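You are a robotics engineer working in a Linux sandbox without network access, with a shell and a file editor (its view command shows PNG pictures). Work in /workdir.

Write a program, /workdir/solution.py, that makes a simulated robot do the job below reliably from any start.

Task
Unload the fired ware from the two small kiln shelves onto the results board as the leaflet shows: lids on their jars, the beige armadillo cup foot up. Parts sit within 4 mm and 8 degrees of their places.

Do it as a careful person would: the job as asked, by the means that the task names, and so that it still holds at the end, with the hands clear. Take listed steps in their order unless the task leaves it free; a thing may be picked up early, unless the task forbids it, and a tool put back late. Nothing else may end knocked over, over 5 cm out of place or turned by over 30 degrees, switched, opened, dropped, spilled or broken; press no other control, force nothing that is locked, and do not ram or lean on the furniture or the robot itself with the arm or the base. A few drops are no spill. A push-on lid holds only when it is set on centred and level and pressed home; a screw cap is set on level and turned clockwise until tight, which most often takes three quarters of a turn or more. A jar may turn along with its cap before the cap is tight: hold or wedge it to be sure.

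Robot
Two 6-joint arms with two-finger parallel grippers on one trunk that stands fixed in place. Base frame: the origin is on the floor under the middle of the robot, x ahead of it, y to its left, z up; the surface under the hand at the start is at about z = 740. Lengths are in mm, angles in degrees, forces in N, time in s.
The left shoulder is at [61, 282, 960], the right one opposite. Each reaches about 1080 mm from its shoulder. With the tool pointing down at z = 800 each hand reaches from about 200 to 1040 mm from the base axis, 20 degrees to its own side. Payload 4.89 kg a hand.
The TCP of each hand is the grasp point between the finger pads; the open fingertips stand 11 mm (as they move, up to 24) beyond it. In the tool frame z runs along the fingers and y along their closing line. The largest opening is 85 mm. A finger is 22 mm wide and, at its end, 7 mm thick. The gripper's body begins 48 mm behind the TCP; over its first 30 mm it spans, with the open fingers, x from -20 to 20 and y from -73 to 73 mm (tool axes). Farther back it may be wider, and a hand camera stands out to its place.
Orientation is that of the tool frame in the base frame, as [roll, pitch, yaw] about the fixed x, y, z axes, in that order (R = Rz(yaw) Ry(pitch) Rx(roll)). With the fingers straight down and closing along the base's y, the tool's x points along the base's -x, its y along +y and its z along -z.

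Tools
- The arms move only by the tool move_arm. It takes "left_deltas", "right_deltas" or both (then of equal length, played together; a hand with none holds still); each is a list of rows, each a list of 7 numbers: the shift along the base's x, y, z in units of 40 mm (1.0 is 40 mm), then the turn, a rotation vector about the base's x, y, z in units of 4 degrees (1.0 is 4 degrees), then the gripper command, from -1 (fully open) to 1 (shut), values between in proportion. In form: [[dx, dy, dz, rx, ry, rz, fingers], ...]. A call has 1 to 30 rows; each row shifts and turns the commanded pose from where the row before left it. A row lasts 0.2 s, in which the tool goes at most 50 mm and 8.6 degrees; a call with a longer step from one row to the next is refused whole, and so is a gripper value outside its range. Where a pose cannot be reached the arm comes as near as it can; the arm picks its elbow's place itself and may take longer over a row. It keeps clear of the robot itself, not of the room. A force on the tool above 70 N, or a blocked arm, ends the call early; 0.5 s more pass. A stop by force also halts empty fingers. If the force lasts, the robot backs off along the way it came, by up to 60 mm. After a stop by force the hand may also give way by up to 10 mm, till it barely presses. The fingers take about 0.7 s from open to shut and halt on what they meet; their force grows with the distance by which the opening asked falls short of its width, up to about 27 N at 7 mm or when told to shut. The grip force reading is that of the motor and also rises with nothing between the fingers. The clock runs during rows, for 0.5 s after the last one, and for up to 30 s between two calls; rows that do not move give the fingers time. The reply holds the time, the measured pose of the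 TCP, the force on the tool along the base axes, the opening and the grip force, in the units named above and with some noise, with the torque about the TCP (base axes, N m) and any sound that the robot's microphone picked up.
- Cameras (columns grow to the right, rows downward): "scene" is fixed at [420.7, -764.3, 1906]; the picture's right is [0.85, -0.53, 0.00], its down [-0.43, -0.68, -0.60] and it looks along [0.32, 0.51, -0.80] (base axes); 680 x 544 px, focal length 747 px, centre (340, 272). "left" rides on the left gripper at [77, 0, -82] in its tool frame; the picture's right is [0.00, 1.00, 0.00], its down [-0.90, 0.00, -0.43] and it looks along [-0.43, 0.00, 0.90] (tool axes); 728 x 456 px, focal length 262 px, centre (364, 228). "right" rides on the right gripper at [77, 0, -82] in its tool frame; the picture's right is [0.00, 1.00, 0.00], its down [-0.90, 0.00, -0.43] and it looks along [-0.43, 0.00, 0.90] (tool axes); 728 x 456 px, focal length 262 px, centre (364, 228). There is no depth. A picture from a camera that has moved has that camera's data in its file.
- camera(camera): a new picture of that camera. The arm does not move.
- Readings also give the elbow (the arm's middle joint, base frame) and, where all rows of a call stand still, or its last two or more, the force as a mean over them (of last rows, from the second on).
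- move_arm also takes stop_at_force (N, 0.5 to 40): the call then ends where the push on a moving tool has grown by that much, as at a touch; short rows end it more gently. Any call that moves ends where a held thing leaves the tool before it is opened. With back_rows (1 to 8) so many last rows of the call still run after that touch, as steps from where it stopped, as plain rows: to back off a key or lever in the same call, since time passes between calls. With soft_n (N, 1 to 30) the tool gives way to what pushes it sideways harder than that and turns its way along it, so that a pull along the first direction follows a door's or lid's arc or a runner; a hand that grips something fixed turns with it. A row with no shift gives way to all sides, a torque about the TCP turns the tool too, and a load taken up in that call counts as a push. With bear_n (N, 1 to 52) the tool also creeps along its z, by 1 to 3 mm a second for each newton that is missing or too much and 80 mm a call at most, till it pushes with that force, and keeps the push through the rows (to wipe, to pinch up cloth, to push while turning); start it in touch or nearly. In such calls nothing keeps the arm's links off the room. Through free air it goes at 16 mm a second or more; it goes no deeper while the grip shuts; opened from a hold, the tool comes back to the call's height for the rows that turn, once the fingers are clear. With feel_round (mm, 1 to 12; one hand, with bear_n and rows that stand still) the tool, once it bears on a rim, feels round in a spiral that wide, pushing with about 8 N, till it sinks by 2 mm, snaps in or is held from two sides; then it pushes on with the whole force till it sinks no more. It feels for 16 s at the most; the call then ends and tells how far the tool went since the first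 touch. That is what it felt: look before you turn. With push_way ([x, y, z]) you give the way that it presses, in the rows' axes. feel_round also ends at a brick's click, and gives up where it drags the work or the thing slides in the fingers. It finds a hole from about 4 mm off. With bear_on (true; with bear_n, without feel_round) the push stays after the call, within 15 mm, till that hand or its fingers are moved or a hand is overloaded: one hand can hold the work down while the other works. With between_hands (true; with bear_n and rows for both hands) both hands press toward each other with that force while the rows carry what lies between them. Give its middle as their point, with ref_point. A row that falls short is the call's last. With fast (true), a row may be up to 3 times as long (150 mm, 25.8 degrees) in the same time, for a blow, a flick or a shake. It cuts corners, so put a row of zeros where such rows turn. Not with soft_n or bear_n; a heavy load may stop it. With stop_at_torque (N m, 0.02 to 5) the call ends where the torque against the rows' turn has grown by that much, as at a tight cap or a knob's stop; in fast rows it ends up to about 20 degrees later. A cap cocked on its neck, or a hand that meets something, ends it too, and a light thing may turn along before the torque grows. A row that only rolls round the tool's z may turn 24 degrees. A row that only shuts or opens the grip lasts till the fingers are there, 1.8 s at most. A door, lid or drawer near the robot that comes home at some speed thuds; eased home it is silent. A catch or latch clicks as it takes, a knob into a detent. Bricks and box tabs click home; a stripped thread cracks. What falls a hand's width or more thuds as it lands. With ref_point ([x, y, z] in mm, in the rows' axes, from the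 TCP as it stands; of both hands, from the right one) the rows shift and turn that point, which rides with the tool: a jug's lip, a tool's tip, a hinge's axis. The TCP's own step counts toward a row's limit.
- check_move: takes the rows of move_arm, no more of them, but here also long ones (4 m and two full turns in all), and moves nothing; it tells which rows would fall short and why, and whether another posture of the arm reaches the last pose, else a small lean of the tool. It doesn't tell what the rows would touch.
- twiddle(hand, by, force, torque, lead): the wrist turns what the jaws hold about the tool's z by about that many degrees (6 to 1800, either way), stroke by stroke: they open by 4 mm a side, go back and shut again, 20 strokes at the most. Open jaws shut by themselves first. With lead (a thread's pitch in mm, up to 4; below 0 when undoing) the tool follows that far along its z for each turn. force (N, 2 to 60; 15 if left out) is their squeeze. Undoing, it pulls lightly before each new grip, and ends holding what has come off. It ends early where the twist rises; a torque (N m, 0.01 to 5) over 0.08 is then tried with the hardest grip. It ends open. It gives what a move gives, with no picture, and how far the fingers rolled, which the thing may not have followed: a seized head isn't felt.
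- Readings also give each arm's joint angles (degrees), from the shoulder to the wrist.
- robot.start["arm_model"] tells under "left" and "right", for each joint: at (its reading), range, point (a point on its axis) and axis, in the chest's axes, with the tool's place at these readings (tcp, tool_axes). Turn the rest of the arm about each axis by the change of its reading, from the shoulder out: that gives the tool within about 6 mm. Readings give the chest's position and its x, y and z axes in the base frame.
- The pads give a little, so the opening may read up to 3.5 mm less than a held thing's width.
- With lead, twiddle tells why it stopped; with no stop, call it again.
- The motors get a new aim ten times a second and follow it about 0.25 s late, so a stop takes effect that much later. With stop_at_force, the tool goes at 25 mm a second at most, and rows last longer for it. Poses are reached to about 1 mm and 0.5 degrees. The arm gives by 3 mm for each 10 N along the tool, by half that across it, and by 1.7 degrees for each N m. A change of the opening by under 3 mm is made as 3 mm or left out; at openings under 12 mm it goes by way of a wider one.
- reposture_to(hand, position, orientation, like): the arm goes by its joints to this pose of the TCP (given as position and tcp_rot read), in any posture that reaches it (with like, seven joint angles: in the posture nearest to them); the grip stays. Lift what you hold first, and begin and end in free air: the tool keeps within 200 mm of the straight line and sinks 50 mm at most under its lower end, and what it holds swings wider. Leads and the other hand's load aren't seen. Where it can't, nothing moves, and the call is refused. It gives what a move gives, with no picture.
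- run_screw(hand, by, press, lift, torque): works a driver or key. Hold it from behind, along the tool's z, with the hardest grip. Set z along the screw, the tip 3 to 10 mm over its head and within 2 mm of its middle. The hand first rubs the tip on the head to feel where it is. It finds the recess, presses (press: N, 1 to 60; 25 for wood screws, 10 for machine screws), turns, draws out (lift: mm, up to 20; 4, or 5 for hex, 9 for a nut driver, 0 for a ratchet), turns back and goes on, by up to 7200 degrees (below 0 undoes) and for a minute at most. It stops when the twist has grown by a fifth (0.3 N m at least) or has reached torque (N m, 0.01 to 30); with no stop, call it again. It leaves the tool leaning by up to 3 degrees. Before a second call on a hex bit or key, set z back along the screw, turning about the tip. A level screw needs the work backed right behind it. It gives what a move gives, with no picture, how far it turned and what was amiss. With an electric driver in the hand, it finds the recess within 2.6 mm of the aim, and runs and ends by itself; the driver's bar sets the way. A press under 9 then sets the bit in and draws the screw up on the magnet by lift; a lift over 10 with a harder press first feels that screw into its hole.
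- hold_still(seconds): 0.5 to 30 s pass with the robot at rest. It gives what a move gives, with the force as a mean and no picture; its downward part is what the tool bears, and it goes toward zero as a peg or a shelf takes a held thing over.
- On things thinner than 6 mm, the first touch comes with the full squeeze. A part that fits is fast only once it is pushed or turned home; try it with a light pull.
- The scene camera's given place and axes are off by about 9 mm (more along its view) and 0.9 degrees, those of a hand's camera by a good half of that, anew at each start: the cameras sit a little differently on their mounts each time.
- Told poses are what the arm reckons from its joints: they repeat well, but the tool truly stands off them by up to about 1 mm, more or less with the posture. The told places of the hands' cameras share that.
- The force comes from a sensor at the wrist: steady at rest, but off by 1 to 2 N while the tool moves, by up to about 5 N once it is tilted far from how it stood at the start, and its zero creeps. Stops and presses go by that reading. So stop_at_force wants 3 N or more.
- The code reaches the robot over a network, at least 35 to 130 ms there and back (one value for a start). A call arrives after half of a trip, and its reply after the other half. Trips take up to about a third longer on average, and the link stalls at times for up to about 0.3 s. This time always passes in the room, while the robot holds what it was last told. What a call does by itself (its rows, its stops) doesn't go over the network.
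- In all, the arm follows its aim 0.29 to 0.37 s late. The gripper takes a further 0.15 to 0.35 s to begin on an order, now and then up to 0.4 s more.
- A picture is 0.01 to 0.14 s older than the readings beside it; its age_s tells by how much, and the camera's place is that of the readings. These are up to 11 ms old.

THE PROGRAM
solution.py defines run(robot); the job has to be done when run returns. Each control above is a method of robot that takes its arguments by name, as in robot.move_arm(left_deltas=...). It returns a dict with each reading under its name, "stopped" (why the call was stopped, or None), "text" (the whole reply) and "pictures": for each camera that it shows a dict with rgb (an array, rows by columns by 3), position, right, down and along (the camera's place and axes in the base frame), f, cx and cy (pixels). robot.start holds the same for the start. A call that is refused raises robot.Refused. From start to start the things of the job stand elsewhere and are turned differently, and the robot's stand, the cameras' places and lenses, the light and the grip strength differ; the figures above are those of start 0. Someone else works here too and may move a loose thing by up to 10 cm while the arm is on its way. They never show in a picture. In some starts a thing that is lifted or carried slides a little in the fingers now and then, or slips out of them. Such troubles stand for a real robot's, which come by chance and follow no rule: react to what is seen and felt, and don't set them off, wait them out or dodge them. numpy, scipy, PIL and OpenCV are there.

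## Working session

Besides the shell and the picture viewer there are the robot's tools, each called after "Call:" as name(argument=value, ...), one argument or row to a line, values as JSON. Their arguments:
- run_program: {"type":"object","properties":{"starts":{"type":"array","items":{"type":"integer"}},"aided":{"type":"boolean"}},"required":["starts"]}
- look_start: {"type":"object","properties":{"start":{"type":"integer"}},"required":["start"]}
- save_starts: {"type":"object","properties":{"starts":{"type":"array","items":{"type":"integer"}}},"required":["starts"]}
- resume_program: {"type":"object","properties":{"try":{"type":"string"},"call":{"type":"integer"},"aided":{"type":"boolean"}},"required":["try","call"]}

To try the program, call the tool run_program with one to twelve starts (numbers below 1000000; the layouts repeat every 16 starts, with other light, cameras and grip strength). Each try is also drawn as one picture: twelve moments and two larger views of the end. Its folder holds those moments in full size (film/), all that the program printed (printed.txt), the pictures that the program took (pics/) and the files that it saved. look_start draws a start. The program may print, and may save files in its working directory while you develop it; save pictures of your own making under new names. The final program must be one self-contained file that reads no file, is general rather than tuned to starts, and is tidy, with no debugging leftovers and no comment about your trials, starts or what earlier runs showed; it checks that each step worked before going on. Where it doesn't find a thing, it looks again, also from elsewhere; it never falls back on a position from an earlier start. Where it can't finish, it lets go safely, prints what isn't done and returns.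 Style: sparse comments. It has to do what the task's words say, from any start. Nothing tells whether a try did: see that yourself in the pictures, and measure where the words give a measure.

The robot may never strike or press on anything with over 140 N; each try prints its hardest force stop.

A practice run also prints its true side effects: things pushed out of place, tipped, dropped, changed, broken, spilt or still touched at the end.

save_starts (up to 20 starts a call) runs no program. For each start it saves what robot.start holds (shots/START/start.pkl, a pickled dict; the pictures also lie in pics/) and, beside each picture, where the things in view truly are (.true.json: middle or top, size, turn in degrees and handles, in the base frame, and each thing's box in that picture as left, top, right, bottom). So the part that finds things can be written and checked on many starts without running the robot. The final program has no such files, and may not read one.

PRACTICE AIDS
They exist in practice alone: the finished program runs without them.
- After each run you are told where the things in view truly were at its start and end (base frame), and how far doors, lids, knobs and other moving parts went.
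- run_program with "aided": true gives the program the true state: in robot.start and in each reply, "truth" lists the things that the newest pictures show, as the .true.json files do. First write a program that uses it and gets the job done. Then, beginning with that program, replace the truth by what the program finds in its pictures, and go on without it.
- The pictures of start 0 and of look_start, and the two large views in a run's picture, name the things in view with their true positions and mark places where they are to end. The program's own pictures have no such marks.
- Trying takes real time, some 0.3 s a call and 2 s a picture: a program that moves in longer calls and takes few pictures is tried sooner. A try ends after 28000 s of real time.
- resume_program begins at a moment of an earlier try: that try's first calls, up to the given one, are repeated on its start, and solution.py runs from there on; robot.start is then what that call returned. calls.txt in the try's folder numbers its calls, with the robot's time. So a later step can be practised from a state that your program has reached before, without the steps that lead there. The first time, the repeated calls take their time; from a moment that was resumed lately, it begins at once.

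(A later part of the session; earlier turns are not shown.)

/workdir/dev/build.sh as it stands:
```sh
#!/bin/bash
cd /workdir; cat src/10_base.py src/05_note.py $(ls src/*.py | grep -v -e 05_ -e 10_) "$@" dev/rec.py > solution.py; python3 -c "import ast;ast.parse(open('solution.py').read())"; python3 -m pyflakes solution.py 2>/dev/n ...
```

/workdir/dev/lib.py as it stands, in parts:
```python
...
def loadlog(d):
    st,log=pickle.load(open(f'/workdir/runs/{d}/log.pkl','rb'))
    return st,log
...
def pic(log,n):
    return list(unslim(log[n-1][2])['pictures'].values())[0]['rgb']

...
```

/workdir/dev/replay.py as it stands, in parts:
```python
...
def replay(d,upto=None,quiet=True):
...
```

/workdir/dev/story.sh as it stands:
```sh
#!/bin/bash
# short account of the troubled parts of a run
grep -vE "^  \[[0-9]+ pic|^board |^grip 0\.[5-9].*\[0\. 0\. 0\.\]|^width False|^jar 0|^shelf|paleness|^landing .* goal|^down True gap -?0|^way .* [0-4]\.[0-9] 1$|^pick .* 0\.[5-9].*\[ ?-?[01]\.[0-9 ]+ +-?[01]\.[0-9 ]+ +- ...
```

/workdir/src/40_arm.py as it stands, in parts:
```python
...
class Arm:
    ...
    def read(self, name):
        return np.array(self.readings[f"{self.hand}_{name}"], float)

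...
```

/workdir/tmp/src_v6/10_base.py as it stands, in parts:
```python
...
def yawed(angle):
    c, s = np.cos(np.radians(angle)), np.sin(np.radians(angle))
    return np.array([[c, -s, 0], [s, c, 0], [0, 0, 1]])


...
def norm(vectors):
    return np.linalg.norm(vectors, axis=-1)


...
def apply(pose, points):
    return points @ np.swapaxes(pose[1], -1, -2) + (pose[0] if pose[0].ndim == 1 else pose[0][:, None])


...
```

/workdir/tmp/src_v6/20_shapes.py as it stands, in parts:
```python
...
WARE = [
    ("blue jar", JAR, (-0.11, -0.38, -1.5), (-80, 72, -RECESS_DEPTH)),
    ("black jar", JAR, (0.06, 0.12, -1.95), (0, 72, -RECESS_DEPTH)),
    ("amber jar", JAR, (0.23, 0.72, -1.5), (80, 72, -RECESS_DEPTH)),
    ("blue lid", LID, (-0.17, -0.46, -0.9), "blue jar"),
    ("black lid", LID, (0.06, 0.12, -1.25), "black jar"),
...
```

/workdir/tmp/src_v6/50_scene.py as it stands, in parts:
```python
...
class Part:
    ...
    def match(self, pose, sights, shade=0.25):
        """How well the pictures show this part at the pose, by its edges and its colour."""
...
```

```bash
cd /workdir; dev/story.sh 018_start41 | head -60; dev/story.sh 018_start45 | grep -A12 -B3 TROUBLE; cat dev/test_drop.py
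```

```text
===== blue jar 108.2
way blue jar left 0.1 1 
grip 0.75 [-1.4 -0.   0. ] [-0.   0.4 -0. ]
===== black jar 145.8
way black jar right 4.5 1 
grip 0.56 [ 0.5 -0.   0.6] [0.  0.6 0. ]
===== amber jar 180.4
way amber jar right 3.1 1 
===== blue lid 216.3
way blue lid right 3.9 6 
weak cone pack 0.34 shown 0.62
landing blue lid [774.6  -1.9 762. ] 0.3
===== blue lid 248.7
way blue lid left 0.4 1 
  [113 TEXT ['heard: thud', 'stopped in row 12 (left hand): the held thing left the tool; the commanded pose is now the measu
TROUBLE it has slipped
===== blue lid 268.3
after slip 0.0 [872.4 111.9 920.2]
===== blue lid 271.2
SEARCH blue lid [874.1 112.4 872. ]
   hunt blue lid 0.63 [850.4  86.1 777.7] [-0.  0.  1.]
leads [('0.78', [849.0, 88.0, 775.0]), ('0.77', [850.0, 87.0, 774.0]), ('0.77', [849.0, 88.0, 774.0]), ('0.77', [849.0, 88.0,
inspect [848.9  87.7 774.7]
   hunt blue lid 0.73 [850.   87.  774.4] [-0.1  0.3  1. ]
way blue lid left 0.4 1 
pick blue lid 0.78 [851.6  82.7 759.8] [-0.5 -0.1  0.4]
===== black lid 348.0
way black lid left 1.4 1 
===== amber lid 376.6
way amber lid left 2.9 1 
grip 0.87 [ 0.1  0.  -0.9] [-0.1  1.  -0.1]
===== white vase 407.2
way white vase left 0.0 1 
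===== teal vase 432.6
way teal vase right 0.8 1 
===== green cup 459.5
way green cup right 4.1 1 
===== rust cup 490.5
way rust cup left 2.6 1 
===== red cup 520.2
way red cup left 2.0 1 
===== beige cup 544.3
way beige cup right 1.0 None 
meeting 26.2 [787.1  39.7 865.6] [ 0.8  0.5 -0.3]
taken False 57.7 [0.6 1.8 0.2] [ 0.  -1.5  2.6]
grip 0.51 [ 0.6 -0.  -1.7] [ 0.1  0.5 -0.1]
down True gap -1.0 [2.2 1.7 0.8] 57.4
===== cream ring 608.4
way cream ring right 3.6 1 
===== yellow ring 641.9
way yellow ring left 1.1 1 
===== orange ring 670.7
way orange ring right 2.3 1 
===== dark ring 698.3
way dark ring left 1.9 1 
===== cone pack 726.8
way cone pack right 3.1 1 
seating white vase gain 0.12 tilt 0.3 [0.4 0.8 1.6]
===== yellow ring 551.0
way yellow ring left 1.1 1 
pick yellow ring -0.17 [780.8 369.2 765. ] [-0.3 -0.   0. ]
TROUBLE it is not where it was
===== yellow ring 560.6
SEARCH yellow ring [781.1 369.2 765. ]
   hunt yellow ring 0.84 [685.6 397.5 772.5] [-0. -0.  1.]
way yellow ring left 1.1 1 
===== orange ring 595.3
way orange ring right 1.3 1 
===== dark ring 624.3
way dark ring left 1.6 1 
weak beige cup 0.26 shown 0.64
===== cone pack 653.9
way cone pack right 3.4 1 
seating cone pack gain 0.02 tilt 5.2 [ 0.7 -0.7  0.6]


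_play, _init = Arm.play, Job.__init__
DROP = {}


def _job_init(self, robot):
    _init(self, robot)
    rng = np.random.default_rng(int(abs(robot.start["left_position"][0] * 10)) + SEED)
    names = [w[0] for w in WARE]
    DROP.update(job=self, rng=rng, todo=set(rng.choice(names, COUNT, replace=False, p=WEIGHT / WEIGHT.sum())))


def _drop_play(self, rows, **options):
    held = [p for p in DROP["job"].scene.held() if p.arm is self and p.name in DROP["todo"]]
    if held and len(rows) > 8 and not options:
        rng = DROP["rng"]
        DROP["todo"].discard(held[0].name)
        k = int(rng.integers(1, len(rows) - 2))
        _play(self, rows[:k])
        self.opening = self.width + 8
        _play(self, rows[k:k + 3])
        note("DROPPED", held[0].name, held[0].middle)
        print("DROPPED", held[0].name, held[0].middle.round())
        self.set_fingers(0)
        raise Slip("it has slipped")
    return _play(self, rows, **options)


Arm.play, Job.__init__ = _drop_play, _job_init
SEED, COUNT = 2, 4
WEIGHT = np.array([1, 1, 1, 1, 2, 1, 2, 2, 1, 1, 1, 2, .5, .5, .5, 2, 4])
```

```bash
cd /workdir; sed -i 's/^SEED, COUNT = .*/SEED, COUNT = 5, 2/; s/^WEIGHT = .*/WEIGHT = np.ones(17)/' dev/test_drop.py; dev/build.sh dev/test_drop.py; rm -rf tmp/src_v7; cp -r src tmp/src_v7
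```

```text
1795 solution.py
```

Call:
run_program(
  starts=[50,23,52,53,54,55,56,57,58,59],
  aided=true,
)

```text
start 50: the program ran to its end; ended at 1052 s after 461 calls; force stops 0; side effects: none; picture: runs/019_start50/film.png
truly, at the start (base frame, mm): results board middle [839.0, 44.0, 763.0], turned -98.0 degrees; armadillo cup middle [762.0, -255.0, 787.0], turned -86.0 degrees; armadillo cup middle [934.0, 463.0, 787.0], turned -93.0 degrees; armadillo cup middle [836.0, 339.0, 787.0], turned -93.0 degrees; armadillo cup middle [852.0, -248.0, 787.0], turned -86.0 degrees; spice jar middle [1026.0, 328.0, 792.0], turned -93.0 degrees; spice jar lid middle [862.0, -378.0, 781.0], turned -176.0 degrees; spice jar middle [951.0, -240.0, 792.0], turned -86.0 degrees; spice jar lid middle [931.0, 333.0, 781.0], turned 177.0 degrees; spice jar middle [961.0, -370.0, 792.0], turned -86.0 degrees; spice jar lid middle [844.0, 468.0, 781.0], turned 177.0 degrees; posy vase middle [1034.0, 457.0, 806.0], turned -93.0 degrees; posy vase middle [906.0, -309.0, 806.0], turned -86.0 degrees; draw ring middle [772.0, -385.0, 772.0], turned -86.0 degrees; draw ring middle [885.0, 401.0, 772.0], turned -93.0 degrees; draw ring middle [812.0, -316.0, 772.0], turned -86.0 degrees
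truly, at the end (base frame, mm): results board middle [839.0, 44.0, 763.0], turned -98.0 degrees; armadillo cup middle [850.0, 163.0, 776.0], turned 104.0 degrees; armadillo cup middle [839.0, 84.0, 776.0], turned -109.0 degrees; armadillo cup middle [829.0, 4.0, 776.0], turned -107.0 degrees; armadillo cup middle [815.0, -74.0, 776.0], turned 9.0 degrees; spice jar middle [921.0, 112.0, 781.0], turned -89.0 degrees; spice jar lid middle [923.0, 112.0, 817.0], turned 177.0 degrees; spice jar middle [910.0, 33.0, 781.0], turned 14.0 degrees; spice jar lid middle [911.0, 34.0, 817.0], turned 142.0 degrees; spice jar middle [900.0, -45.0, 781.0], turned 2.0 degrees; spice jar lid middle [899.0, -46.0, 817.0], turned 104.0 degrees; posy vase middle [934.0, 192.0, 795.0], turned -103.0 degrees; posy vase middle [888.0, -126.0, 795.0], turned -79.0 degrees; draw ring middle [786.0, 219.0, 769.0], turned -40.0 degrees; draw ring middle [778.0, 160.0, 769.0], turned -101.0 degrees; draw ring middle [769.0, 104.0, 769.0], turned -94.0 degrees
DROPPED amber lid [848.  76. 888.]
amber lid: it has slipped
  [226 ['heard: thud', 'stopped in row 6 (right hand): the held thing left the tool; the commanded pose is now the measured one']]
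green cup: it has slipped
  [265 ['stopped in row 5 (right hand): the held thing left the tool; the commanded pose is now the measured one']]
green cup: it has slipped
  [324 ['stopped in row 5 (right hand): the held thing left the tool; the commanded pose is now the measured one']]
beige cup: it has slipped
DROPPED cone pack [ 735. -147.  875.]
cone pack: it has slipped
All the ware is in its place.
calls 461 real 1569

start 23: the program ran to its end; ended at 868 s after 393 calls; force stops 0; side effects: none; picture: runs/019_start23/film.png
truly, at the start (base frame, mm): results board middle [763.0, -23.0, 763.0], turned -93.0 degrees; armadillo cup middle [782.0, -362.0, 787.0], turned -90.0 degrees; armadillo cup middle [867.0, 393.0, 787.0], turned -98.0 degrees; armadillo cup middle [759.0, 278.0, 787.0], turned -98.0 degrees; armadillo cup middle [872.0, -361.0, 787.0], turned -90.0 degrees; spice jar middle [947.0, 250.0, 792.0], turned -98.0 degrees; spice jar lid middle [872.0, -491.0, 781.0], turned -180.0 degrees; spice jar middle [972.0, -361.0, 792.0], turned -90.0 degrees; spice jar lid middle [853.0, 264.0, 781.0], turned 172.0 degrees; spice jar middle [972.0, -491.0, 792.0], turned -90.0 degrees; spice jar lid middle [778.0, 406.0, 781.0], turned 172.0 degrees; posy vase middle [966.0, 379.0, 806.0], turned -98.0 degrees; posy vase middle [922.0, -426.0, 806.0], turned -90.0 degrees; draw ring middle [782.0, -492.0, 772.0], turned -90.0 degrees; draw ring middle [813.0, 335.0, 772.0], turned -98.0 degrees; draw ring middle [827.0, -427.0, 772.0], turned -90.0 degrees
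truly, at the end (base frame, mm): results board middle [763.0, -23.0, 763.0], turned -93.0 degrees; armadillo cup middle [764.0, 97.0, 776.0], turned 72.0 degrees; armadillo cup middle [759.0, 16.0, 776.0], turned -113.0 degrees; armadillo cup middle [756.0, -63.0, 776.0], turned -102.0 degrees; armadillo cup middle [750.0, -144.0, 776.0], turned 138.0 degrees; spice jar middle [839.0, 53.0, 781.0], turned -114.0 degrees; spice jar lid middle [840.0, 52.0, 817.0], turned -95.0 degrees; spice jar middle [834.0, -26.0, 781.0], turned -43.0 degrees; spice jar lid middle [835.0, -26.0, 817.0], turned 153.0 degrees; spice jar middle [830.0, -107.0, 781.0], turned -114.0 degrees; spice jar lid middle [830.0, -108.0, 817.0], turned 121.0 degrees; posy vase middle [845.0, 133.0, 795.0], turned -110.0 degrees; posy vase middle [828.0, -187.0, 795.0], turned -80.0 degrees; draw ring middle [694.0, 145.0, 769.0], turned -75.0 degrees; draw ring middle [692.0, 87.0, 769.0], turned -95.0 degrees; draw ring middle [688.0, 31.0, 769.0], turned -84.0 degrees
DROPPED black jar [ 931. -251.  912.]
black jar: it has slipped
DROPPED orange ring [ 792. -312.  871.]
orange ring: it has slipped
orange ring: the fingers missed it
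All the ware is in its place.
calls 393 real 1324

start 52: the program ran to its end; ended at 893 s after 395 calls; force stops 0; side effects: none; picture: runs/019_start52/film.png
truly, at the start (base frame, mm): results board middle [849.0, 12.0, 763.0], turned -97.0 degrees; armadillo cup middle [809.0, -294.0, 787.0], turned -101.0 degrees; armadillo cup middle [883.0, 439.0, 787.0], turned -99.0 degrees; armadillo cup middle [773.0, 326.0, 787.0], turned -99.0 degrees; armadillo cup middle [898.0, -311.0, 787.0], turned -101.0 degrees; spice jar middle [961.0, 295.0, 792.0], turned -99.0 degrees; spice jar lid middle [872.0, -439.0, 781.0], turned 169.0 degrees; spice jar middle [996.0, -331.0, 792.0], turned -101.0 degrees; spice jar lid middle [867.0, 310.0, 781.0], turned 171.0 degrees; spice jar middle [970.0, -458.0, 792.0], turned -101.0 degrees; spice jar lid middle [794.0, 454.0, 781.0], turned 171.0 degrees; posy vase middle [982.0, 423.0, 806.0], turned -99.0 degrees; posy vase middle [934.0, -385.0, 806.0], turned -101.0 degrees; draw ring middle [784.0, -421.0, 772.0], turned -101.0 degrees; draw ring middle [828.0, 382.0, 772.0], turned -99.0 degrees; draw ring middle [841.0, -366.0, 772.0], turned -101.0 degrees
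truly, at the end (base frame, mm): results board middle [849.0, 12.0, 763.0], turned -97.0 degrees; armadillo cup middle [859.0, 133.0, 776.0], turned -42.0 degrees; armadillo cup middle [848.0, 51.0, 776.0], turned -118.0 degrees; armadillo cup middle [839.0, -28.0, 776.0], turned -109.0 degrees; armadillo cup middle [828.0, -106.0, 776.0], turned -19.0 degrees; spice jar middle [930.0, 82.0, 781.0], turned -122.0 degrees; spice jar lid middle [930.0, 82.0, 817.0], turned -140.0 degrees; spice jar middle [920.0, 3.0, 781.0], turned -90.0 degrees; spice jar lid middle [921.0, 3.0, 817.0], turned 134.0 degrees; spice jar middle [909.0, -76.0, 781.0], turned -172.0 degrees; spice jar lid middle [910.0, -76.0, 817.0], turned 125.0 degrees; posy vase middle [941.0, 163.0, 795.0], turned -112.0 degrees; posy vase middle [902.0, -155.0, 795.0], turned -96.0 degrees; draw ring middle [793.0, 186.0, 769.0], turned -55.0 degrees; draw ring middle [785.0, 128.0, 769.0], turned -138.0 degrees; draw ring middle [779.0, 71.0, 769.0], turned -112.0 degrees
DROPPED amber jar [ 951. -293.  916.]
amber jar: it has slipped
beige cup: it has moved
yellow ring: the fingers missed it
DROPPED yellow ring [817. 208. 871.]
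yellow ring: it has slipped
All the ware is in its place.
calls 395 real 1329

start 53: the program ran to its end; ended at 955 s after 414 calls; force stops 0; side effects: none; picture: runs/019_start53/film.png
truly, at the start (base frame, mm): results board middle [851.0, -104.0, 763.0], turned -91.0 degrees; armadillo cup middle [744.0, -388.0, 787.0], turned -103.0 degrees; armadillo cup middle [814.0, 329.0, 787.0], turned -74.0 degrees; armadillo cup middle [765.0, 179.0, 787.0], turned -74.0 degrees; armadillo cup middle [832.0, -408.0, 787.0], turned -103.0 degrees; spice jar middle [947.0, 233.0, 792.0], turned -74.0 degrees; spice jar lid middle [804.0, -534.0, 781.0], turned 167.0 degrees; spice jar middle [930.0, -429.0, 792.0], turned -103.0 degrees; spice jar lid middle [856.0, 206.0, 781.0], turned -164.0 degrees; spice jar middle [901.0, -556.0, 792.0], turned -103.0 degrees; spice jar lid middle [728.0, 303.0, 781.0], turned -164.0 degrees; posy vase middle [910.0, 357.0, 806.0], turned -74.0 degrees; posy vase middle [867.0, -482.0, 806.0], turned -103.0 degrees; draw ring middle [716.0, -515.0, 772.0], turned -103.0 degrees; draw ring middle [789.0, 254.0, 772.0], turned -74.0 degrees; draw ring middle [774.0, -461.0, 772.0], turned -103.0 degrees
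truly, at the end (base frame, mm): results board middle [851.0, -104.0, 763.0], turned -91.0 degrees; armadillo cup middle [846.0, 16.0, 776.0], turned 65.0 degrees; armadillo cup middle [845.0, -65.0, 776.0], turned -80.0 degrees; armadillo cup middle [844.0, -143.0, 776.0], turned -119.0 degrees; armadillo cup middle [843.0, -224.0, 776.0], turned 138.0 degrees; spice jar middle [924.0, -25.0, 781.0], turned -107.0 degrees; spice jar lid middle [924.0, -25.0, 817.0], turned -80.0 degrees; spice jar middle [922.0, -104.0, 781.0], turned 23.0 degrees; spice jar lid middle [923.0, -105.0, 817.0], turned -129.0 degrees; spice jar middle [923.0, -187.0, 781.0], turned 77.0 degrees; spice jar lid middle [923.0, -187.0, 817.0], turned 127.0 degrees; posy vase middle [925.0, 55.0, 795.0], turned -107.0 degrees; posy vase middle [922.0, -265.0, 795.0], turned -92.0 degrees; draw ring middle [775.0, 62.0, 769.0], turned -79.0 degrees; draw ring middle [773.0, 3.0, 769.0], turned -62.0 degrees; draw ring middle [774.0, -54.0, 769.0], turned -94.0 degrees
DROPPED amber jar [ 912. -370.  905.]
amber jar: it has slipped
DROPPED amber lid [821.  24. 888.]
amber lid: it has slipped
All the ware is in its place.
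calls 414 real 1401

start 54: the program ran to its end; ended at 1037 s after 418 calls; force stops 0; side effects: none; picture: runs/019_start54/film.png
truly, at the start (base frame, mm): results board middle [840.0, 73.0, 763.0], turned -90.0 degrees; armadillo cup middle [713.0, -250.0, 787.0], turned -87.0 degrees; armadillo cup middle [824.0, 497.0, 787.0], turned -84.0 degrees; armadillo cup middle [748.0, 358.0, 787.0], turned -84.0 degrees; armadillo cup middle [802.0, -245.0, 787.0], turned -87.0 degrees; spice jar middle [937.0, 378.0, 792.0], turned -84.0 degrees; spice jar lid middle [809.0, -375.0, 781.0], turned -177.0 degrees; spice jar middle [902.0, -240.0, 792.0], turned -87.0 degrees; spice jar lid middle [843.0, 368.0, 781.0], turned -174.0 degrees; spice jar middle [909.0, -370.0, 792.0], turned -87.0 degrees; spice jar lid middle [735.0, 488.0, 781.0], turned -174.0 degrees; posy vase middle [924.0, 507.0, 806.0], turned -84.0 degrees; posy vase middle [856.0, -308.0, 806.0], turned -87.0 degrees; draw ring middle [719.0, -380.0, 772.0], turned -87.0 degrees; draw ring middle [786.0, 427.0, 772.0], turned -84.0 degrees; draw ring middle [761.0, -313.0, 772.0], turned -87.0 degrees
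truly, at the end (base frame, mm): results board middle [840.0, 73.0, 763.0], turned -90.0 degrees; armadillo cup middle [835.0, 194.0, 776.0], turned -44.0 degrees; armadillo cup middle [835.0, 113.0, 776.0], turned -90.0 degrees; armadillo cup middle [835.0, 33.0, 776.0], turned 156.0 degrees; armadillo cup middle [835.0, -47.0, 776.0], turned -8.0 degrees; spice jar middle [913.0, 153.0, 781.0], turned -97.0 degrees; spice jar lid middle [913.0, 154.0, 817.0], turned 83.0 degrees; spice jar middle [845.0, -161.0, 766.0], turned -69.0 degrees; spice jar lid middle [843.0, 368.0, 781.0], turned -174.0 degrees; spice jar middle [913.0, -7.0, 781.0], turned -51.0 degrees; spice jar lid middle [913.0, -7.0, 817.0], turned 138.0 degrees; posy vase middle [913.0, 234.0, 795.0], turned -102.0 degrees; posy vase middle [913.0, -87.0, 795.0], turned -57.0 degrees; draw ring middle [762.0, 239.0, 769.0], turned -39.0 degrees; draw ring middle [763.0, 179.0, 769.0], turned -114.0 degrees; draw ring middle [762.0, 122.0, 769.0], turned -89.0 degrees
DROPPED black jar [ 914. -118.  914.]
black jar: it has slipped
black jar: there is no room to grasp it
DROPPED blue lid [ 787. -193.  887.]
blue lid: it has slipped
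green cup: it is not where it was
black jar: there is no room to grasp it
black jar: there is no room to grasp it
Not done: black jar, black lid
calls 418 real 1503

start 55: the program ran to its end; ended at 914 s after 407 calls; force stops 0; side effects: none; picture: runs/019_start55/film.png
truly, at the start (base frame, mm): results board middle [763.0, -23.0, 763.0], turned -93.0 degrees; armadillo cup middle [782.0, -362.0, 787.0], turned -90.0 degrees; armadillo cup middle [867.0, 393.0, 787.0], turned -98.0 degrees; armadillo cup middle [759.0, 278.0, 787.0], turned -98.0 degrees; armadillo cup middle [872.0, -361.0, 787.0], turned -90.0 degrees; spice jar middle [947.0, 250.0, 792.0], turned -98.0 degrees; spice jar lid middle [872.0, -491.0, 781.0], turned -180.0 degrees; spice jar middle [972.0, -361.0, 792.0], turned -90.0 degrees; spice jar lid middle [853.0, 264.0, 781.0], turned 172.0 degrees; spice jar middle [972.0, -491.0, 792.0], turned -90.0 degrees; spice jar lid middle [778.0, 406.0, 781.0], turned 172.0 degrees; posy vase middle [966.0, 379.0, 806.0], turned -98.0 degrees; posy vase middle [922.0, -426.0, 806.0], turned -90.0 degrees; draw ring middle [782.0, -492.0, 772.0], turned -90.0 degrees; draw ring middle [813.0, 335.0, 772.0], turned -98.0 degrees; draw ring middle [827.0, -427.0, 772.0], turned -90.0 degrees
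truly, at the end (base frame, mm): results board middle [763.0, -23.0, 763.0], turned -93.0 degrees; armadillo cup middle [762.0, 96.0, 776.0], turned 72.0 degrees; armadillo cup middle [760.0, 17.0, 776.0], turned -116.0 degrees; armadillo cup middle [756.0, -63.0, 776.0], turned -107.0 degrees; armadillo cup middle [752.0, -144.0, 776.0], turned 135.0 degrees; spice jar middle [840.0, 53.0, 781.0], turned -107.0 degrees; spice jar lid middle [841.0, 52.0, 817.0], turned -130.0 degrees; spice jar middle [835.0, -27.0, 781.0], turned -177.0 degrees; spice jar lid middle [835.0, -27.0, 817.0], turned 154.0 degrees; spice jar middle [831.0, -107.0, 781.0], turned -114.0 degrees; spice jar lid middle [832.0, -107.0, 817.0], turned 121.0 degrees; posy vase middle [845.0, 133.0, 795.0], turned -101.0 degrees; posy vase middle [828.0, -187.0, 795.0], turned -81.0 degrees; draw ring middle [694.0, 145.0, 769.0], turned -72.0 degrees; draw ring middle [690.0, 88.0, 769.0], turned -93.0 degrees; draw ring middle [688.0, 30.0, 769.0], turned -67.0 degrees
blue lid: it is not where it was
DROPPED orange ring [703. -19. 870.]
orange ring: it has slipped
DROPPED dark ring [789. 132. 871.]
dark ring: it has slipped
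All the ware is in its place.
calls 407 real 1402

start 56: the program ran to its end; ended at 962 s after 412 calls; force stops 0; side effects: none; picture: runs/019_start56/film.png
truly, at the start (base frame, mm): results board middle [854.0, 41.0, 763.0], turned -85.0 degrees; armadillo cup middle [792.0, -250.0, 787.0], turned -102.0 degrees; armadillo cup middle [836.0, 476.0, 787.0], turned -113.0 degrees; armadillo cup middle [703.0, 391.0, 787.0], turned -113.0 degrees; armadillo cup middle [880.0, -268.0, 787.0], turned -102.0 degrees; spice jar middle [878.0, 318.0, 792.0], turned -113.0 degrees; spice jar lid middle [854.0, -395.0, 781.0], turned 168.0 degrees; spice jar middle [978.0, -288.0, 792.0], turned -102.0 degrees; spice jar lid middle [791.0, 354.0, 781.0], turned 157.0 degrees; spice jar middle [952.0, -416.0, 792.0], turned -102.0 degrees; spice jar lid middle [753.0, 511.0, 781.0], turned 157.0 degrees; posy vase middle [928.0, 438.0, 806.0], turned -113.0 degrees; posy vase middle [916.0, -342.0, 806.0], turned -102.0 degrees; draw ring middle [766.0, -377.0, 772.0], turned -102.0 degrees; draw ring middle [769.0, 433.0, 772.0], turned -113.0 degrees; draw ring middle [823.0, -322.0, 772.0], turned -102.0 degrees
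truly, at the end (base frame, mm): results board middle [854.0, 41.0, 763.0], turned -85.0 degrees; armadillo cup middle [839.0, 161.0, 776.0], turned 5.0 degrees; armadillo cup middle [845.0, 80.0, 776.0], turned -123.0 degrees; armadillo cup middle [851.0, 0.0, 776.0], turned -120.0 degrees; armadillo cup middle [857.0, -79.0, 776.0], turned -68.0 degrees; spice jar middle [919.0, 126.0, 781.0], turned -138.0 degrees; spice jar lid middle [920.0, 126.0, 817.0], turned 103.0 degrees; spice jar middle [926.0, 47.0, 781.0], turned 27.0 degrees; spice jar lid middle [926.0, 46.0, 817.0], turned 129.0 degrees; spice jar middle [931.0, -33.0, 781.0], turned -7.0 degrees; spice jar lid middle [931.0, -33.0, 817.0], turned 108.0 degrees; posy vase middle [914.0, 205.0, 795.0], turned -132.0 degrees; posy vase middle [940.0, -113.0, 795.0], turned -76.0 degrees; draw ring middle [763.0, 199.0, 769.0], turned -55.0 degrees; draw ring middle [768.0, 141.0, 769.0], turned -106.0 degrees; draw ring middle [773.0, 83.0, 769.0], turned -100.0 degrees
DROPPED rust cup [835. 477. 900.]
rust cup: it has slipped
yellow ring: it is not where it was
DROPPED cone pack [ 732. -287.  875.]
cone pack: it has slipped
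All the ware is in its place.
calls 412 real 1483

start 57: the program ran to its end; ended at 889 s after 388 calls; force stops 0; side effects: none; picture: runs/019_start57/film.png
truly, at the start (base frame, mm): results board middle [854.0, 50.0, 763.0], turned -89.0 degrees; armadillo cup middle [743.0, -288.0, 787.0], turned -74.0 degrees; armadillo cup middle [827.0, 456.0, 787.0], turned -98.0 degrees; armadillo cup middle [719.0, 341.0, 787.0], turned -98.0 degrees; armadillo cup middle [830.0, -263.0, 787.0], turned -74.0 degrees; spice jar middle [907.0, 313.0, 792.0], turned -98.0 degrees; spice jar lid middle [866.0, -388.0, 781.0], turned -164.0 degrees; spice jar middle [926.0, -235.0, 792.0], turned -74.0 degrees; spice jar lid middle [813.0, 327.0, 781.0], turned 172.0 degrees; spice jar middle [962.0, -360.0, 792.0], turned -74.0 degrees; spice jar lid middle [738.0, 470.0, 781.0], turned 172.0 degrees; posy vase middle [926.0, 442.0, 806.0], turned -98.0 degrees; posy vase middle [896.0, -311.0, 806.0], turned -74.0 degrees; draw ring middle [780.0, -413.0, 772.0], turned -74.0 degrees; draw ring middle [773.0, 399.0, 772.0], turned -98.0 degrees; draw ring middle [805.0, -338.0, 772.0], turned -74.0 degrees
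truly, at the end (base frame, mm): results board middle [854.0, 50.0, 763.0], turned -89.0 degrees; armadillo cup middle [847.0, 171.0, 776.0], turned 1.0 degrees; armadillo cup middle [847.0, 90.0, 776.0], turned -113.0 degrees; armadillo cup middle [849.0, 10.0, 776.0], turned -103.0 degrees; armadillo cup middle [849.0, -70.0, 776.0], turned -7.0 degrees; spice jar middle [926.0, 131.0, 781.0], turned -122.0 degrees; spice jar lid middle [927.0, 132.0, 817.0], turned 179.0 degrees; spice jar middle [925.0, 51.0, 781.0], turned 20.0 degrees; spice jar lid middle [926.0, 52.0, 817.0], turned 139.0 degrees; spice jar middle [928.0, -31.0, 781.0], turned 14.0 degrees; spice jar lid middle [927.0, -30.0, 817.0], turned 97.0 degrees; posy vase middle [926.0, 211.0, 795.0], turned -113.0 degrees; posy vase middle [929.0, -108.0, 795.0], turned -43.0 degrees; draw ring middle [775.0, 215.0, 769.0], turned -17.0 degrees; draw ring middle [775.0, 156.0, 769.0], turned -97.0 degrees; draw ring middle [776.0, 98.0, 769.0], turned -79.0 degrees
DROPPED amber jar [927. -30. 908.]
amber jar: it has slipped
DROPPED amber lid [743. 452. 888.]
amber lid: it has slipped
amber lid: it is not where it was
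All the ware is in its place.
calls 388 real 1359

start 58: the program ran to its end; ended at 893 s after 393 calls; force stops 0; side effects: none; picture: runs/019_start58/film.png
truly, at the start (base frame, mm): results board middle [833.0, -76.0, 763.0], turned -94.0 degrees; armadillo cup middle [711.0, -390.0, 787.0], turned -85.0 degrees; armadillo cup middle [859.0, 348.0, 787.0], turned -82.0 degrees; armadillo cup middle [788.0, 207.0, 787.0], turned -82.0 degrees; armadillo cup middle [801.0, -382.0, 787.0], turned -85.0 degrees; spice jar middle [976.0, 233.0, 792.0], turned -82.0 degrees; spice jar lid middle [812.0, -511.0, 781.0], turned -175.0 degrees; spice jar middle [900.0, -373.0, 792.0], turned -85.0 degrees; spice jar lid middle [882.0, 220.0, 781.0], turned -172.0 degrees; spice jar middle [912.0, -503.0, 792.0], turned -85.0 degrees; spice jar lid middle [770.0, 336.0, 781.0], turned -172.0 degrees; posy vase middle [958.0, 362.0, 806.0], turned -82.0 degrees; posy vase middle [856.0, -442.0, 806.0], turned -85.0 degrees; draw ring middle [722.0, -519.0, 772.0], turned -85.0 degrees; draw ring middle [824.0, 278.0, 772.0], turned -82.0 degrees; draw ring middle [762.0, -451.0, 772.0], turned -85.0 degrees
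truly, at the end (base frame, mm): results board middle [833.0, -76.0, 763.0], turned -94.0 degrees; armadillo cup middle [834.0, 44.0, 776.0], turned 67.0 degrees; armadillo cup middle [831.0, -36.0, 776.0], turned -2.0 degrees; armadillo cup middle [825.0, -115.0, 776.0], turned 172.0 degrees; armadillo cup middle [820.0, -195.0, 776.0], turned 88.0 degrees; spice jar middle [910.0, -1.0, 781.0], turned -104.0 degrees; spice jar lid middle [910.0, -1.0, 817.0], turned -140.0 degrees; spice jar middle [904.0, -80.0, 781.0], turned 41.0 degrees; spice jar lid middle [904.0, -80.0, 817.0], turned 157.0 degrees; spice jar middle [900.0, -161.0, 781.0], turned -83.0 degrees; spice jar lid middle [900.0, -161.0, 817.0], turned -179.0 degrees; posy vase middle [917.0, 78.0, 795.0], turned -113.0 degrees; posy vase middle [895.0, -241.0, 795.0], turned -71.0 degrees; draw ring middle [766.0, 94.0, 769.0], turned -62.0 degrees; draw ring middle [762.0, 36.0, 769.0], turned -91.0 degrees; draw ring middle [759.0, -22.0, 769.0], turned 40.0 degrees
DROPPED rust cup [849. 225. 900.]
rust cup: it has slipped
DROPPED orange ring [759. -23. 871.]
orange ring: it has slipped
dark ring: it has moved
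All the ware is in its place.
calls 393 real 1331

start 59: the program ran to its end; ended at 1002 s after 427 calls; force stops 0; side effects: none; picture: runs/019_start59/film.png
truly, at the start (base frame, mm): results board middle [796.0, -67.0, 763.0], turned -89.0 degrees; armadillo cup middle [824.0, -353.0, 787.0], turned -107.0 degrees; armadillo cup middle [867.0, 387.0, 787.0], turned -102.0 degrees; armadillo cup middle [751.0, 279.0, 787.0], turned -102.0 degrees; armadillo cup middle [910.0, -379.0, 787.0], turned -107.0 degrees; spice jar middle [937.0, 239.0, 792.0], turned -102.0 degrees; spice jar lid middle [872.0, -504.0, 781.0], turned 163.0 degrees; spice jar middle [1006.0, -408.0, 792.0], turned -107.0 degrees; spice jar lid middle [844.0, 259.0, 781.0], turned 168.0 degrees; spice jar middle [968.0, -533.0, 792.0], turned -107.0 degrees; spice jar lid middle [779.0, 406.0, 781.0], turned 168.0 degrees; posy vase middle [964.0, 366.0, 806.0], turned -102.0 degrees; posy vase middle [939.0, -456.0, 806.0], turned -107.0 degrees; draw ring middle [786.0, -478.0, 772.0], turned -107.0 degrees; draw ring middle [809.0, 333.0, 772.0], turned -102.0 degrees; draw ring middle [848.0, -429.0, 772.0], turned -107.0 degrees
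truly, at the end (base frame, mm): results board middle [796.0, -67.0, 763.0], turned -89.0 degrees; armadillo cup middle [787.0, 53.0, 776.0], turned -131.0 degrees; armadillo cup middle [789.0, -28.0, 776.0], turned -112.0 degrees; armadillo cup middle [791.0, -107.0, 776.0], turned -52.0 degrees; armadillo cup middle [793.0, -188.0, 776.0], turned 105.0 degrees; spice jar middle [866.0, 16.0, 781.0], turned -118.0 degrees; spice jar lid middle [866.0, 16.0, 817.0], turned -166.0 degrees; spice jar middle [866.0, -65.0, 781.0], turned -178.0 degrees; spice jar lid middle [867.0, -65.0, 817.0], turned 134.0 degrees; spice jar middle [871.0, -144.0, 781.0], turned -120.0 degrees; spice jar lid middle [871.0, -145.0, 817.0], turned 2.0 degrees; posy vase middle [865.0, 95.0, 795.0], turned -110.0 degrees; posy vase middle [874.0, -225.0, 795.0], turned -93.0 degrees; draw ring middle [714.0, 96.0, 769.0], turned -87.0 degrees; draw ring middle [714.0, 38.0, 769.0], turned -95.0 degrees; draw ring middle [717.0, -19.0, 769.0], turned -102.0 degrees
DROPPED amber lid [791. 253. 888.]
amber lid: it has slipped
DROPPED red cup [785. -53. 899.]
red cup: it has slipped
red cup: it is not where it was
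All the ware is in its place.
calls 427 real 1491
```

```bash
cd /workdir; grep -h "^set up" runs/019_start{50,23}/notes.txt | cut -c1-90; grep -vE "^  \[[0-9]+ pic|^board" runs/019_start50/notes.txt | awk '/===== green cup/{f=1} /===== cream ring/{f=0} f' | cut -c1-110 | sed -E 's/([0-9]\.[0-9])[0-9]{6,}/\1/g'; echo; grep -vE "^  \[[0-9]+ pic|^board" runs/019_start52/notes.txt | grep -B4 -A8 "fingers missed" | cut -c1-110; echo;  grep -vE "^  \[[0-9]+ pic|^board" runs/019_start23/notes.txt | grep -B8 -A8 "fingers missed" | cut -c1-110
```

```text
set up [0.83, 0.88, 0.85, 0.85, 0.85] [838.4  45.4 762. ] -97.83918282670918
set up [0.81, 0.85, 0.83, 0.82, 0.84] [839.8  43.1 762. ] -98.07860137925131
set up [0.87, 0.88, 0.88, 0.84, 0.87] [763.3 -23.3 762. ] -92.92918052172138
set up [0.85, 0.86, 0.83, 0.82, 0.82] [764.5 -24.2 762. ] -93.2361026894688
===== green cup 523.2
way green cup right 4.5 1 
pick green cup 0.87 [ 762.1 -253.5  765. ] [-0.   0.1 -0. ]
width False 57.3 [ 1.9  1.6 -0.1]
landing green cup goal 1.9
  [226 TEXT ['heard: thud', 'stopped in row 6 (right hand): the held thing left the tool; the commanded pose i
TROUBLE it has slipped
===== green cup 536.4
after slip 0.0 [ 762.1 -246.8  914.8]
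===== green cup 539.4
SEARCH green cup [ 762.9 -247.7  878.6]
leads [('0.73', [767.0, -278.0, 790.0]), ('0.73', [767.0, -278.0, 790.0]), ('0.73', [767.0, -278.0, 790.0]), (
inspect [ 766.8 -277.6  789.7]
   hunt green cup 0.68 [ 766.3 -277.3  789.5] [ 0.  -0.9  0.4]
way green cup right 20.4 9 
pick green cup 0.78 [ 765.8 -256.6  781. ] [-0.3  0.2  0. ]
width False 56.4 [-2.2  1.3  0.3]
landing green cup [ 847.  -371.7  765. ] 6.5
grip 0.68 [0. 0. 0.] [0. 0. 0.]
grip 0.70 [0. 0. 0.] [0. 0. 0.]
weak cone pack 0.28 shown 1.00
down True gap -0.6 [-0.1  0.8  4.6] 56.4
weak cone pack 0.35 shown 1.00
placed green cup 0.85 [ 0.1  0.3 -0.4] tilt 2.3
===== green cup 623.2
way green cup right 3.2 1 
pick green cup 0.85 [ 847.  -370.7  765. ] [-0.2  0.3 -0. ]
width False 57.3 [ 1.9  1.7 -0.2]
landing green cup goal 1.9
  [265 TEXT ['stopped in row 5 (right hand): the held thing left the tool; the commanded pose is now the measu
TROUBLE it has slipped
===== green cup 641.5
after slip 0.0 [ 846.4 -370.5  914.3]
===== green cup 644.5
SEARCH green cup [ 846.7 -370.7  878.5]
   hunt green cup 0.90 [ 847.4 -370.4  787.1] [0. 0. 1.]
way green cup right 3.2 1 
pick green cup 0.86 [ 847.  -370.5  765. ] [-0.3 -0.1 -0. ]
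width False 57.3 [ 1.8  1.6 -0.3]
landing green cup goal 1.8
grip 0.75 [0. 0. 0.] [0. 0. 0.]
grip 0.74 [0. 0. 0.] [0. 0. 0.]
down True gap -0.0 [3.2 1.  0.7] 57.3
placed green cup 0.73 [-0.3 -0.3 -1. ] tilt 1.1
===== rust cup 681.3
way rust cup left 1.9 1 
pick rust cup 0.85 [931.6 465.6 765. ] [-0.  -0.1 -0. ]
width False 56.8 [-0.2 -0.6  1.3]
landing rust cup goal 1.6
grip 0.75 [-0.6  0.  -0.1] [-0.5 -0.1 -0.2]
grip 0.70 [0. 0. 0.] [0. 0. 0.]
down True gap 0.1 [ 0.6 -0.7  1. ] 55.9
placed rust cup 0.82 [ 0.2 -0.7 -1.1] tilt 2.0
===== red cup 711.2
way red cup left 3.1 1 
pick red cup 0.82 [834.9 340.  765. ] [-0.  -0.1 -0. ]
width False 55.7 [ 0.2 -0.7  0.1]
landing red cup goal 3.1
grip 0.72 [0. 0. 0.] [0. 0. 0.]
grip 0.73 [0. 0. 0.] [0. 0. 0.]
down True gap -0.2 [ 0.2 -0.5  0.7] 55.7
placed red cup 0.77 [ 0.8 -1.1 -1. ] tilt 2.3
===== beige cup 735.9
way beige cup right 1.2 None 
pick beige cup 0.86 [ 852.2 -246.5  765. ] [ 0.5 -0.5 -0. ]
width False 57.5 [0.5 1.7 0. ]
meeting 24.9 [771.2  42.7 865.7] [ 0.8  0.5 -0.3]
  [324 TEXT ['stopped in row 5 (right hand): the held thing left the tool; the commanded pose is now the measu
TROUBLE it has slipped
===== beige cup 757.9
after slip 0.0 [ 851.9 -245.6  941.6]
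===== beige cup 760.9
SEARCH beige cup [ 852.7 -246.6  905.6]
   hunt beige cup 0.88 [ 855.3 -244.2  787.1] [ 0. -0.  1.]
way beige cup right 1.0 None 
pick beige cup 0.83 [ 855.3 -244.2  765. ] [-0.  -0.1 -0. ]
width False 56.4 [ 1.4  1.7 -0.7]
meeting 24.9 [771.5  42.5 865.7] [ 0.8  0.5 -0.3]
grip 0.74 [0. 0. 0.] [0. 0. 0.]
grip 0.73 [0. 0. 0.] [0. 0. 0.]
taken False 57.5 [-3.8  7.9 -4.6] [ 5.4 -2.4  1.9]
landing beige cup goal 7.0
grip 0.50 [0. 0. 0.] [0. 0. 0.]
grip 0.46 [0. 0. 0.] [0. 0. 0.]
down True gap 0.3 [ 1.4 -0.7  2.8] 57.5
placed beige cup 0.53 [-1.   0.  -0.3] tilt 0.5

===== yellow ring 690.1
way yellow ring left 1.1 1 
pick yellow ring 0.83 [828.7 383.3 765. ] [-0.3  0.2 -0. ]
width False 0.0 [ 0.1 -0.1  0.7]
TROUBLE the fingers missed it
===== yellow ring 708.4
SEARCH yellow ring [828.7 383.3 765. ]
   hunt yellow ring 0.81 [877.7 352.  772.5] [ 0. -0.  1.]
way yellow ring left 1.2 1 
pick yellow ring 0.83 [877.1 352.2 765. ] [-0.6  0.3 -0. ]
width False 35.5 [ 0.3 -0.6  0.8]
landing yellow ring goal 0.5
  [316 TEXT ['heard: thud']]

===== orange ring 718.2
after slip 0.0 [ 790.8 -310.8  892.2]
===== orange ring 721.2
SEARCH orange ring [ 792.1 -312.3  863.9]
   hunt orange ring 0.80 [ 814.  -384.4  772.5] [-0. -0.  1.]
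way orange ring right 1.2 1 
pick orange ring 0.80 [ 814.1 -384.3  765. ] [ 0.1  0.1 -0. ]
width False 0.0 [-0.2  0.2  1.1]
TROUBLE the fingers missed it
===== orange ring 744.9
SEARCH orange ring [ 814.1 -384.3  765. ]
   hunt orange ring 0.80 [ 905.1 -408.6  772.5] [ 0. -0.  1.]
way orange ring right 1.2 1 
pick orange ring 0.80 [ 905. -409.  765.] [-0.1 -0.4 -0. ]
width False 34.4 [0.6 0.3 1.2]
landing orange ring goal 0.7
grip 0.70 [0. 0. 0.] [0. 0. 0.]
```

```bash
cd /workdir; export OMP_NUM_THREADS=1; cat > dev/errs.py <<'E'
exec(open('/workdir/dev/lib.py').read())
TN={'jar':'spice jar','lid':'spice jar lid','vase':'posy vase','cup':'armadillo cup','ring':'draw ring','pack':'slumped cone pat'}
for d in sys.argv[1:]:
    st,log=loadlog(d); T=[r['truth'] for n,k,r in log if n=='camera' and r.get('truth')][-4:]
    T=[t for x in T for t in x]
    if d==sys.argv[1]: print({k:v for k,v in T[0].items()}, {t['name'] for t in T})
    b=[t for t in T if t['name']=='results board'][-1]; key=[k for k in b if 'turn' in k or 'yaw' in k][0]
    board=np.array(b['centre'],float),yawed(b[key]); out=[]
    for w in WARE:
        pl=w[3] if not isinstance(w[3],str) else [x for x in WARE if x[0]==w[3]][0][3]
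        g=apply(board,np.array(pl,float))
        C=[t for t in T if t['name']==TN[w[0].split()[1]] and norm((t['centre']-g)[:2])<12]
        out.append('%.1f'%norm((C[-1]['centre']-g)[:2]) if C else ' - ')
    print(d,' '.join(out))
E
python3 dev/errs.py $(ls runs | grep ^019)
```

```text
{'name': 'results board', 'centre': [763.0, -23.0, 763.0], 'size': [400.0, 226.0, 46.0], 'yaw': -93.0, 'tilt': 0, 'foot_top_z': [740.0, 786.0]} {'results board', 'posy vase', 'draw ring', 'armadillo cup', 'spice jar lid', 'spice jar'}
019_start23 0.2 1.2 0.8 1.4 0.8 1.5 1.7 1.5 0.7 1.3 1.1 1.6 0.9 1.6 1.0  -   - 
019_start50 1.3 1.0 0.9 2.0 0.7 0.8 1.5 1.5 0.7 0.6 1.9 1.4 1.5 1.6 0.8  -   - 
019_start52 0.7 0.5 1.7 0.7 0.6 0.7 1.4 1.2 1.8 1.4 1.3 0.6 1.5 0.5 1.7  -   - 
019_start53 0.5 1.6 2.2 0.5 0.3 2.2 0.8 1.8 1.1 1.3 0.9 0.2 1.0 2.3 0.4  -   - 
019_start54 1.0  -  1.0 1.4  -  1.0 1.4 1.0 1.4 1.0 1.0 1.0 1.0 1.4 0.0  -   - 
019_start55 0.9 0.3 0.4 2.2 0.3 1.3 1.7 1.5 1.7 0.9 1.1 2.0 0.9 0.7 0.3  -   - 
019_start56 1.0 0.4 1.8 1.6 1.3 1.8 2.8 0.9 1.7 0.6 0.8 1.5 1.2 1.0 1.0  -   - 
019_start57 1.4 1.0 2.4 2.5 0.7 1.3 2.8 0.8 1.6 0.3 0.3 1.1 2.3 0.9 0.9  -   - 
019_start58 0.5 1.3 0.8 0.5 1.3 0.8 1.2 1.4 1.4 1.2 0.9 1.4 0.7 0.7 0.5  -   - 
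019_start59 1.9 2.1 2.4 1.9 1.2 1.8 0.8 3.3 0.9 0.9 0.3 1.3 1.3 2.2 0.4  -   - 
```

```bash
cd /workdir; cat > dev/release.py <<'E'
import ast,glob,re
text=''.join(open(f).read() for f in sorted(glob.glob('/workdir/src/*.py')) if '05_' not in f)
drop=set()
for node in ast.walk(ast.parse(text)):
    if isinstance(node,ast.Expr):
        call=node.value.body if isinstance(node.value,ast.IfExp) else node.value
        if isinstance(call,ast.Call) and getattr(call.func,'id','')=='note': drop|=set(range(node.lineno,node.end_lineno+1))
text=''.join(l for k,l in enumerate(text.splitlines(True),1) if k not in drop)
ast.parse(text); open('/workdir/solution.py','w').write(text)
for k,l in enumerate(text.splitlines(),1):
    if len(l)>120: print(k,l)
print(len(text.splitlines()),'lines')
tree=ast.parse(text)
names=[n.id for n in ast.walk(tree) if isinstance(n,ast.Name) and isinstance(n.ctx,ast.Load)]+[n.attr for n in ast.walk(tree) if isinstance(n,ast.Attribute) and isinstance(n.ctx,ast.Load)]
for n in ast.walk(tree):
    if isinstance(n,(ast.FunctionDef,ast.ClassDef)) and n.name not in names and not n.name.startswith('__'): print('unused def',n.name)
    if isinstance(n,ast.Attribute) and isinstance(n.ctx,ast.Store) and n.attr not in names: print('unused attr',n.attr)
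    if isinstance(n,ast.alias) and (n.asname or n.name) not in names: print('unused import',n.name)
    if isinstance(n,(ast.FunctionDef,ast.Module)):
        loads={x.id for x in ast.walk(n) if isinstance(x,ast.Name) and isinstance(x.ctx,ast.Load)}
        stores={x.id for x in ast.walk(n) if isinstance(x,ast.Name) and isinstance(x.ctx,ast.Store)}
        if isinstance(n,ast.FunctionDef): stores|={a.arg for a in n.args.args}
        if stores-loads-{'_','self'}: print('unused in',getattr(n,'name','module'),stores-loads-{'_','self'})
E
python3 dev/release.py; python3 --version
```

```text
252          [(-6.5, 0, 19, 4), (-5.3, 0, 28.5, 3.2), (-2.7, 0, 36.5, 2.5), (2.5, 0, 41, 2), (8, 0, 41, 1.8), (13, 0, 38, 1.7)],
951                 tilt, shift = angle_between(pose[1][:, 2], part.pose[1][:, 2]), apply(pose, part.shape.middle) - part.middle
995         poses = {shape: self.standing(shape, spots, sights) for shape in dict.fromkeys(part.shape for part in self.lost())}
996         self.take_best([(part.match(pose, sights), part, pose) for part in self.lost() for pose in poses[part.shape]], least)
1032         options = [(pose, 0) for pose in free] + [(fit(shape, pose, sights, freedom(shape, pose)), 0.05) for pose in likely]
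1060                 result.append(Grasps(lean, grip, compose(spins, (position, axes)), grip.cost + 0.7 * max(0, 4.5 - depth)))
1225                  for x, y, z, heading, lean in ((-130, 150, 1030, 10, 25), (-40, 20, 920, 0, 25), (-10, 40, 880, 10, 10),
1263                     self.scene.hunt(apply(pose, grid(np.arange(-99, 100, 3), np.arange(-150, 151, 3), [0])), views, least)
1332             apply(pose, grid(np.arange(-60, 61, 30), np.arange(-108, 109, 27), [0])) for pose in self.scene.shelves.values()])
1435         onward = np.min([[costs.min() + station.later for costs in station.costs[taker.hand]] for station in stations], 0)
1685 lines
unused in module {'CELL', 'MARGINS', 'CORNER', 'SIZE'}
unused def wrap
unused def run
unused in edges {'eye'}
unused in edges {'eye'}
unused in set_down {'touched'}
Python 3.13.15
```

```bash
cd /workdir; grep -E "^shelf|^set up|^leaflet|hunt black jar|way black jar" runs/019_start54/notes.txt | cut -c1-120 | head -16; cat > tmp/t.py <<'E'
exec(open('/workdir/dev/replay.py').read())
st,log=loadlog('019_start54'); L=open('runs/019_start54/notes.txt').read().splitlines()
import re
k=[i for i,l in enumerate(L) if 'hunt black jar' in l][2]
ns=[int(re.match(r'\s*\[(\d+)',l)[1]) for l in L[:k] if ' pic ' in l][-2:]
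cv2.imwrite('tmp/m.png',np.hstack([pic(log,n) for n in ns])[...,::-1])
E
python3 tmp/t.py
```

```text
set up [0.87, 0.9, 0.9, 0.85, 0.87] [840.6  72.9 762. ] -90.10058423827823
set up [0.87, 0.92, 0.88, 0.87, 0.86] [841.5  73.5 762. ] -89.97171517389225
leaflet 0.79 [1031.7  -95.6  742.4] -78.09638887464845
shelf 0.79 [817.8 430.4 763.4] -83.81003439693848
shelf 0.77 [ 790.9 -311.2  763.6] -87.28394516176114
   hunt black jar 0.72 [ 902.5 -240.6  792.6] [ 0. -0.  1.]
way black jar right 4.4 1 
   hunt black jar 0.61 [ 845.1 -161.7  767.5] [-0.9 -0.4 -0. ]
way black jar None inf 6 
way black jar None inf 6 give 3.5
way black jar None inf 6 give 7.0
way black jar None inf 12 
way black jar None inf 12 give 3.5
way black jar None inf 12 give 7.0
way black jar None inf 12 
way black jar None inf 12 give 3.5Traceback (most recent call last):
  File "/workdir/tmp/t.py", line 4, in <module>
    k=[i for i,l in enumerate(L) if 'hunt black jar' in l][2]
      ~~~~~~~~~~~~~~~~~~~~~~~~~~~~~~~~~~~~~~~~~~~~~~~~~~~~^^^
IndexError: list index out of range
```

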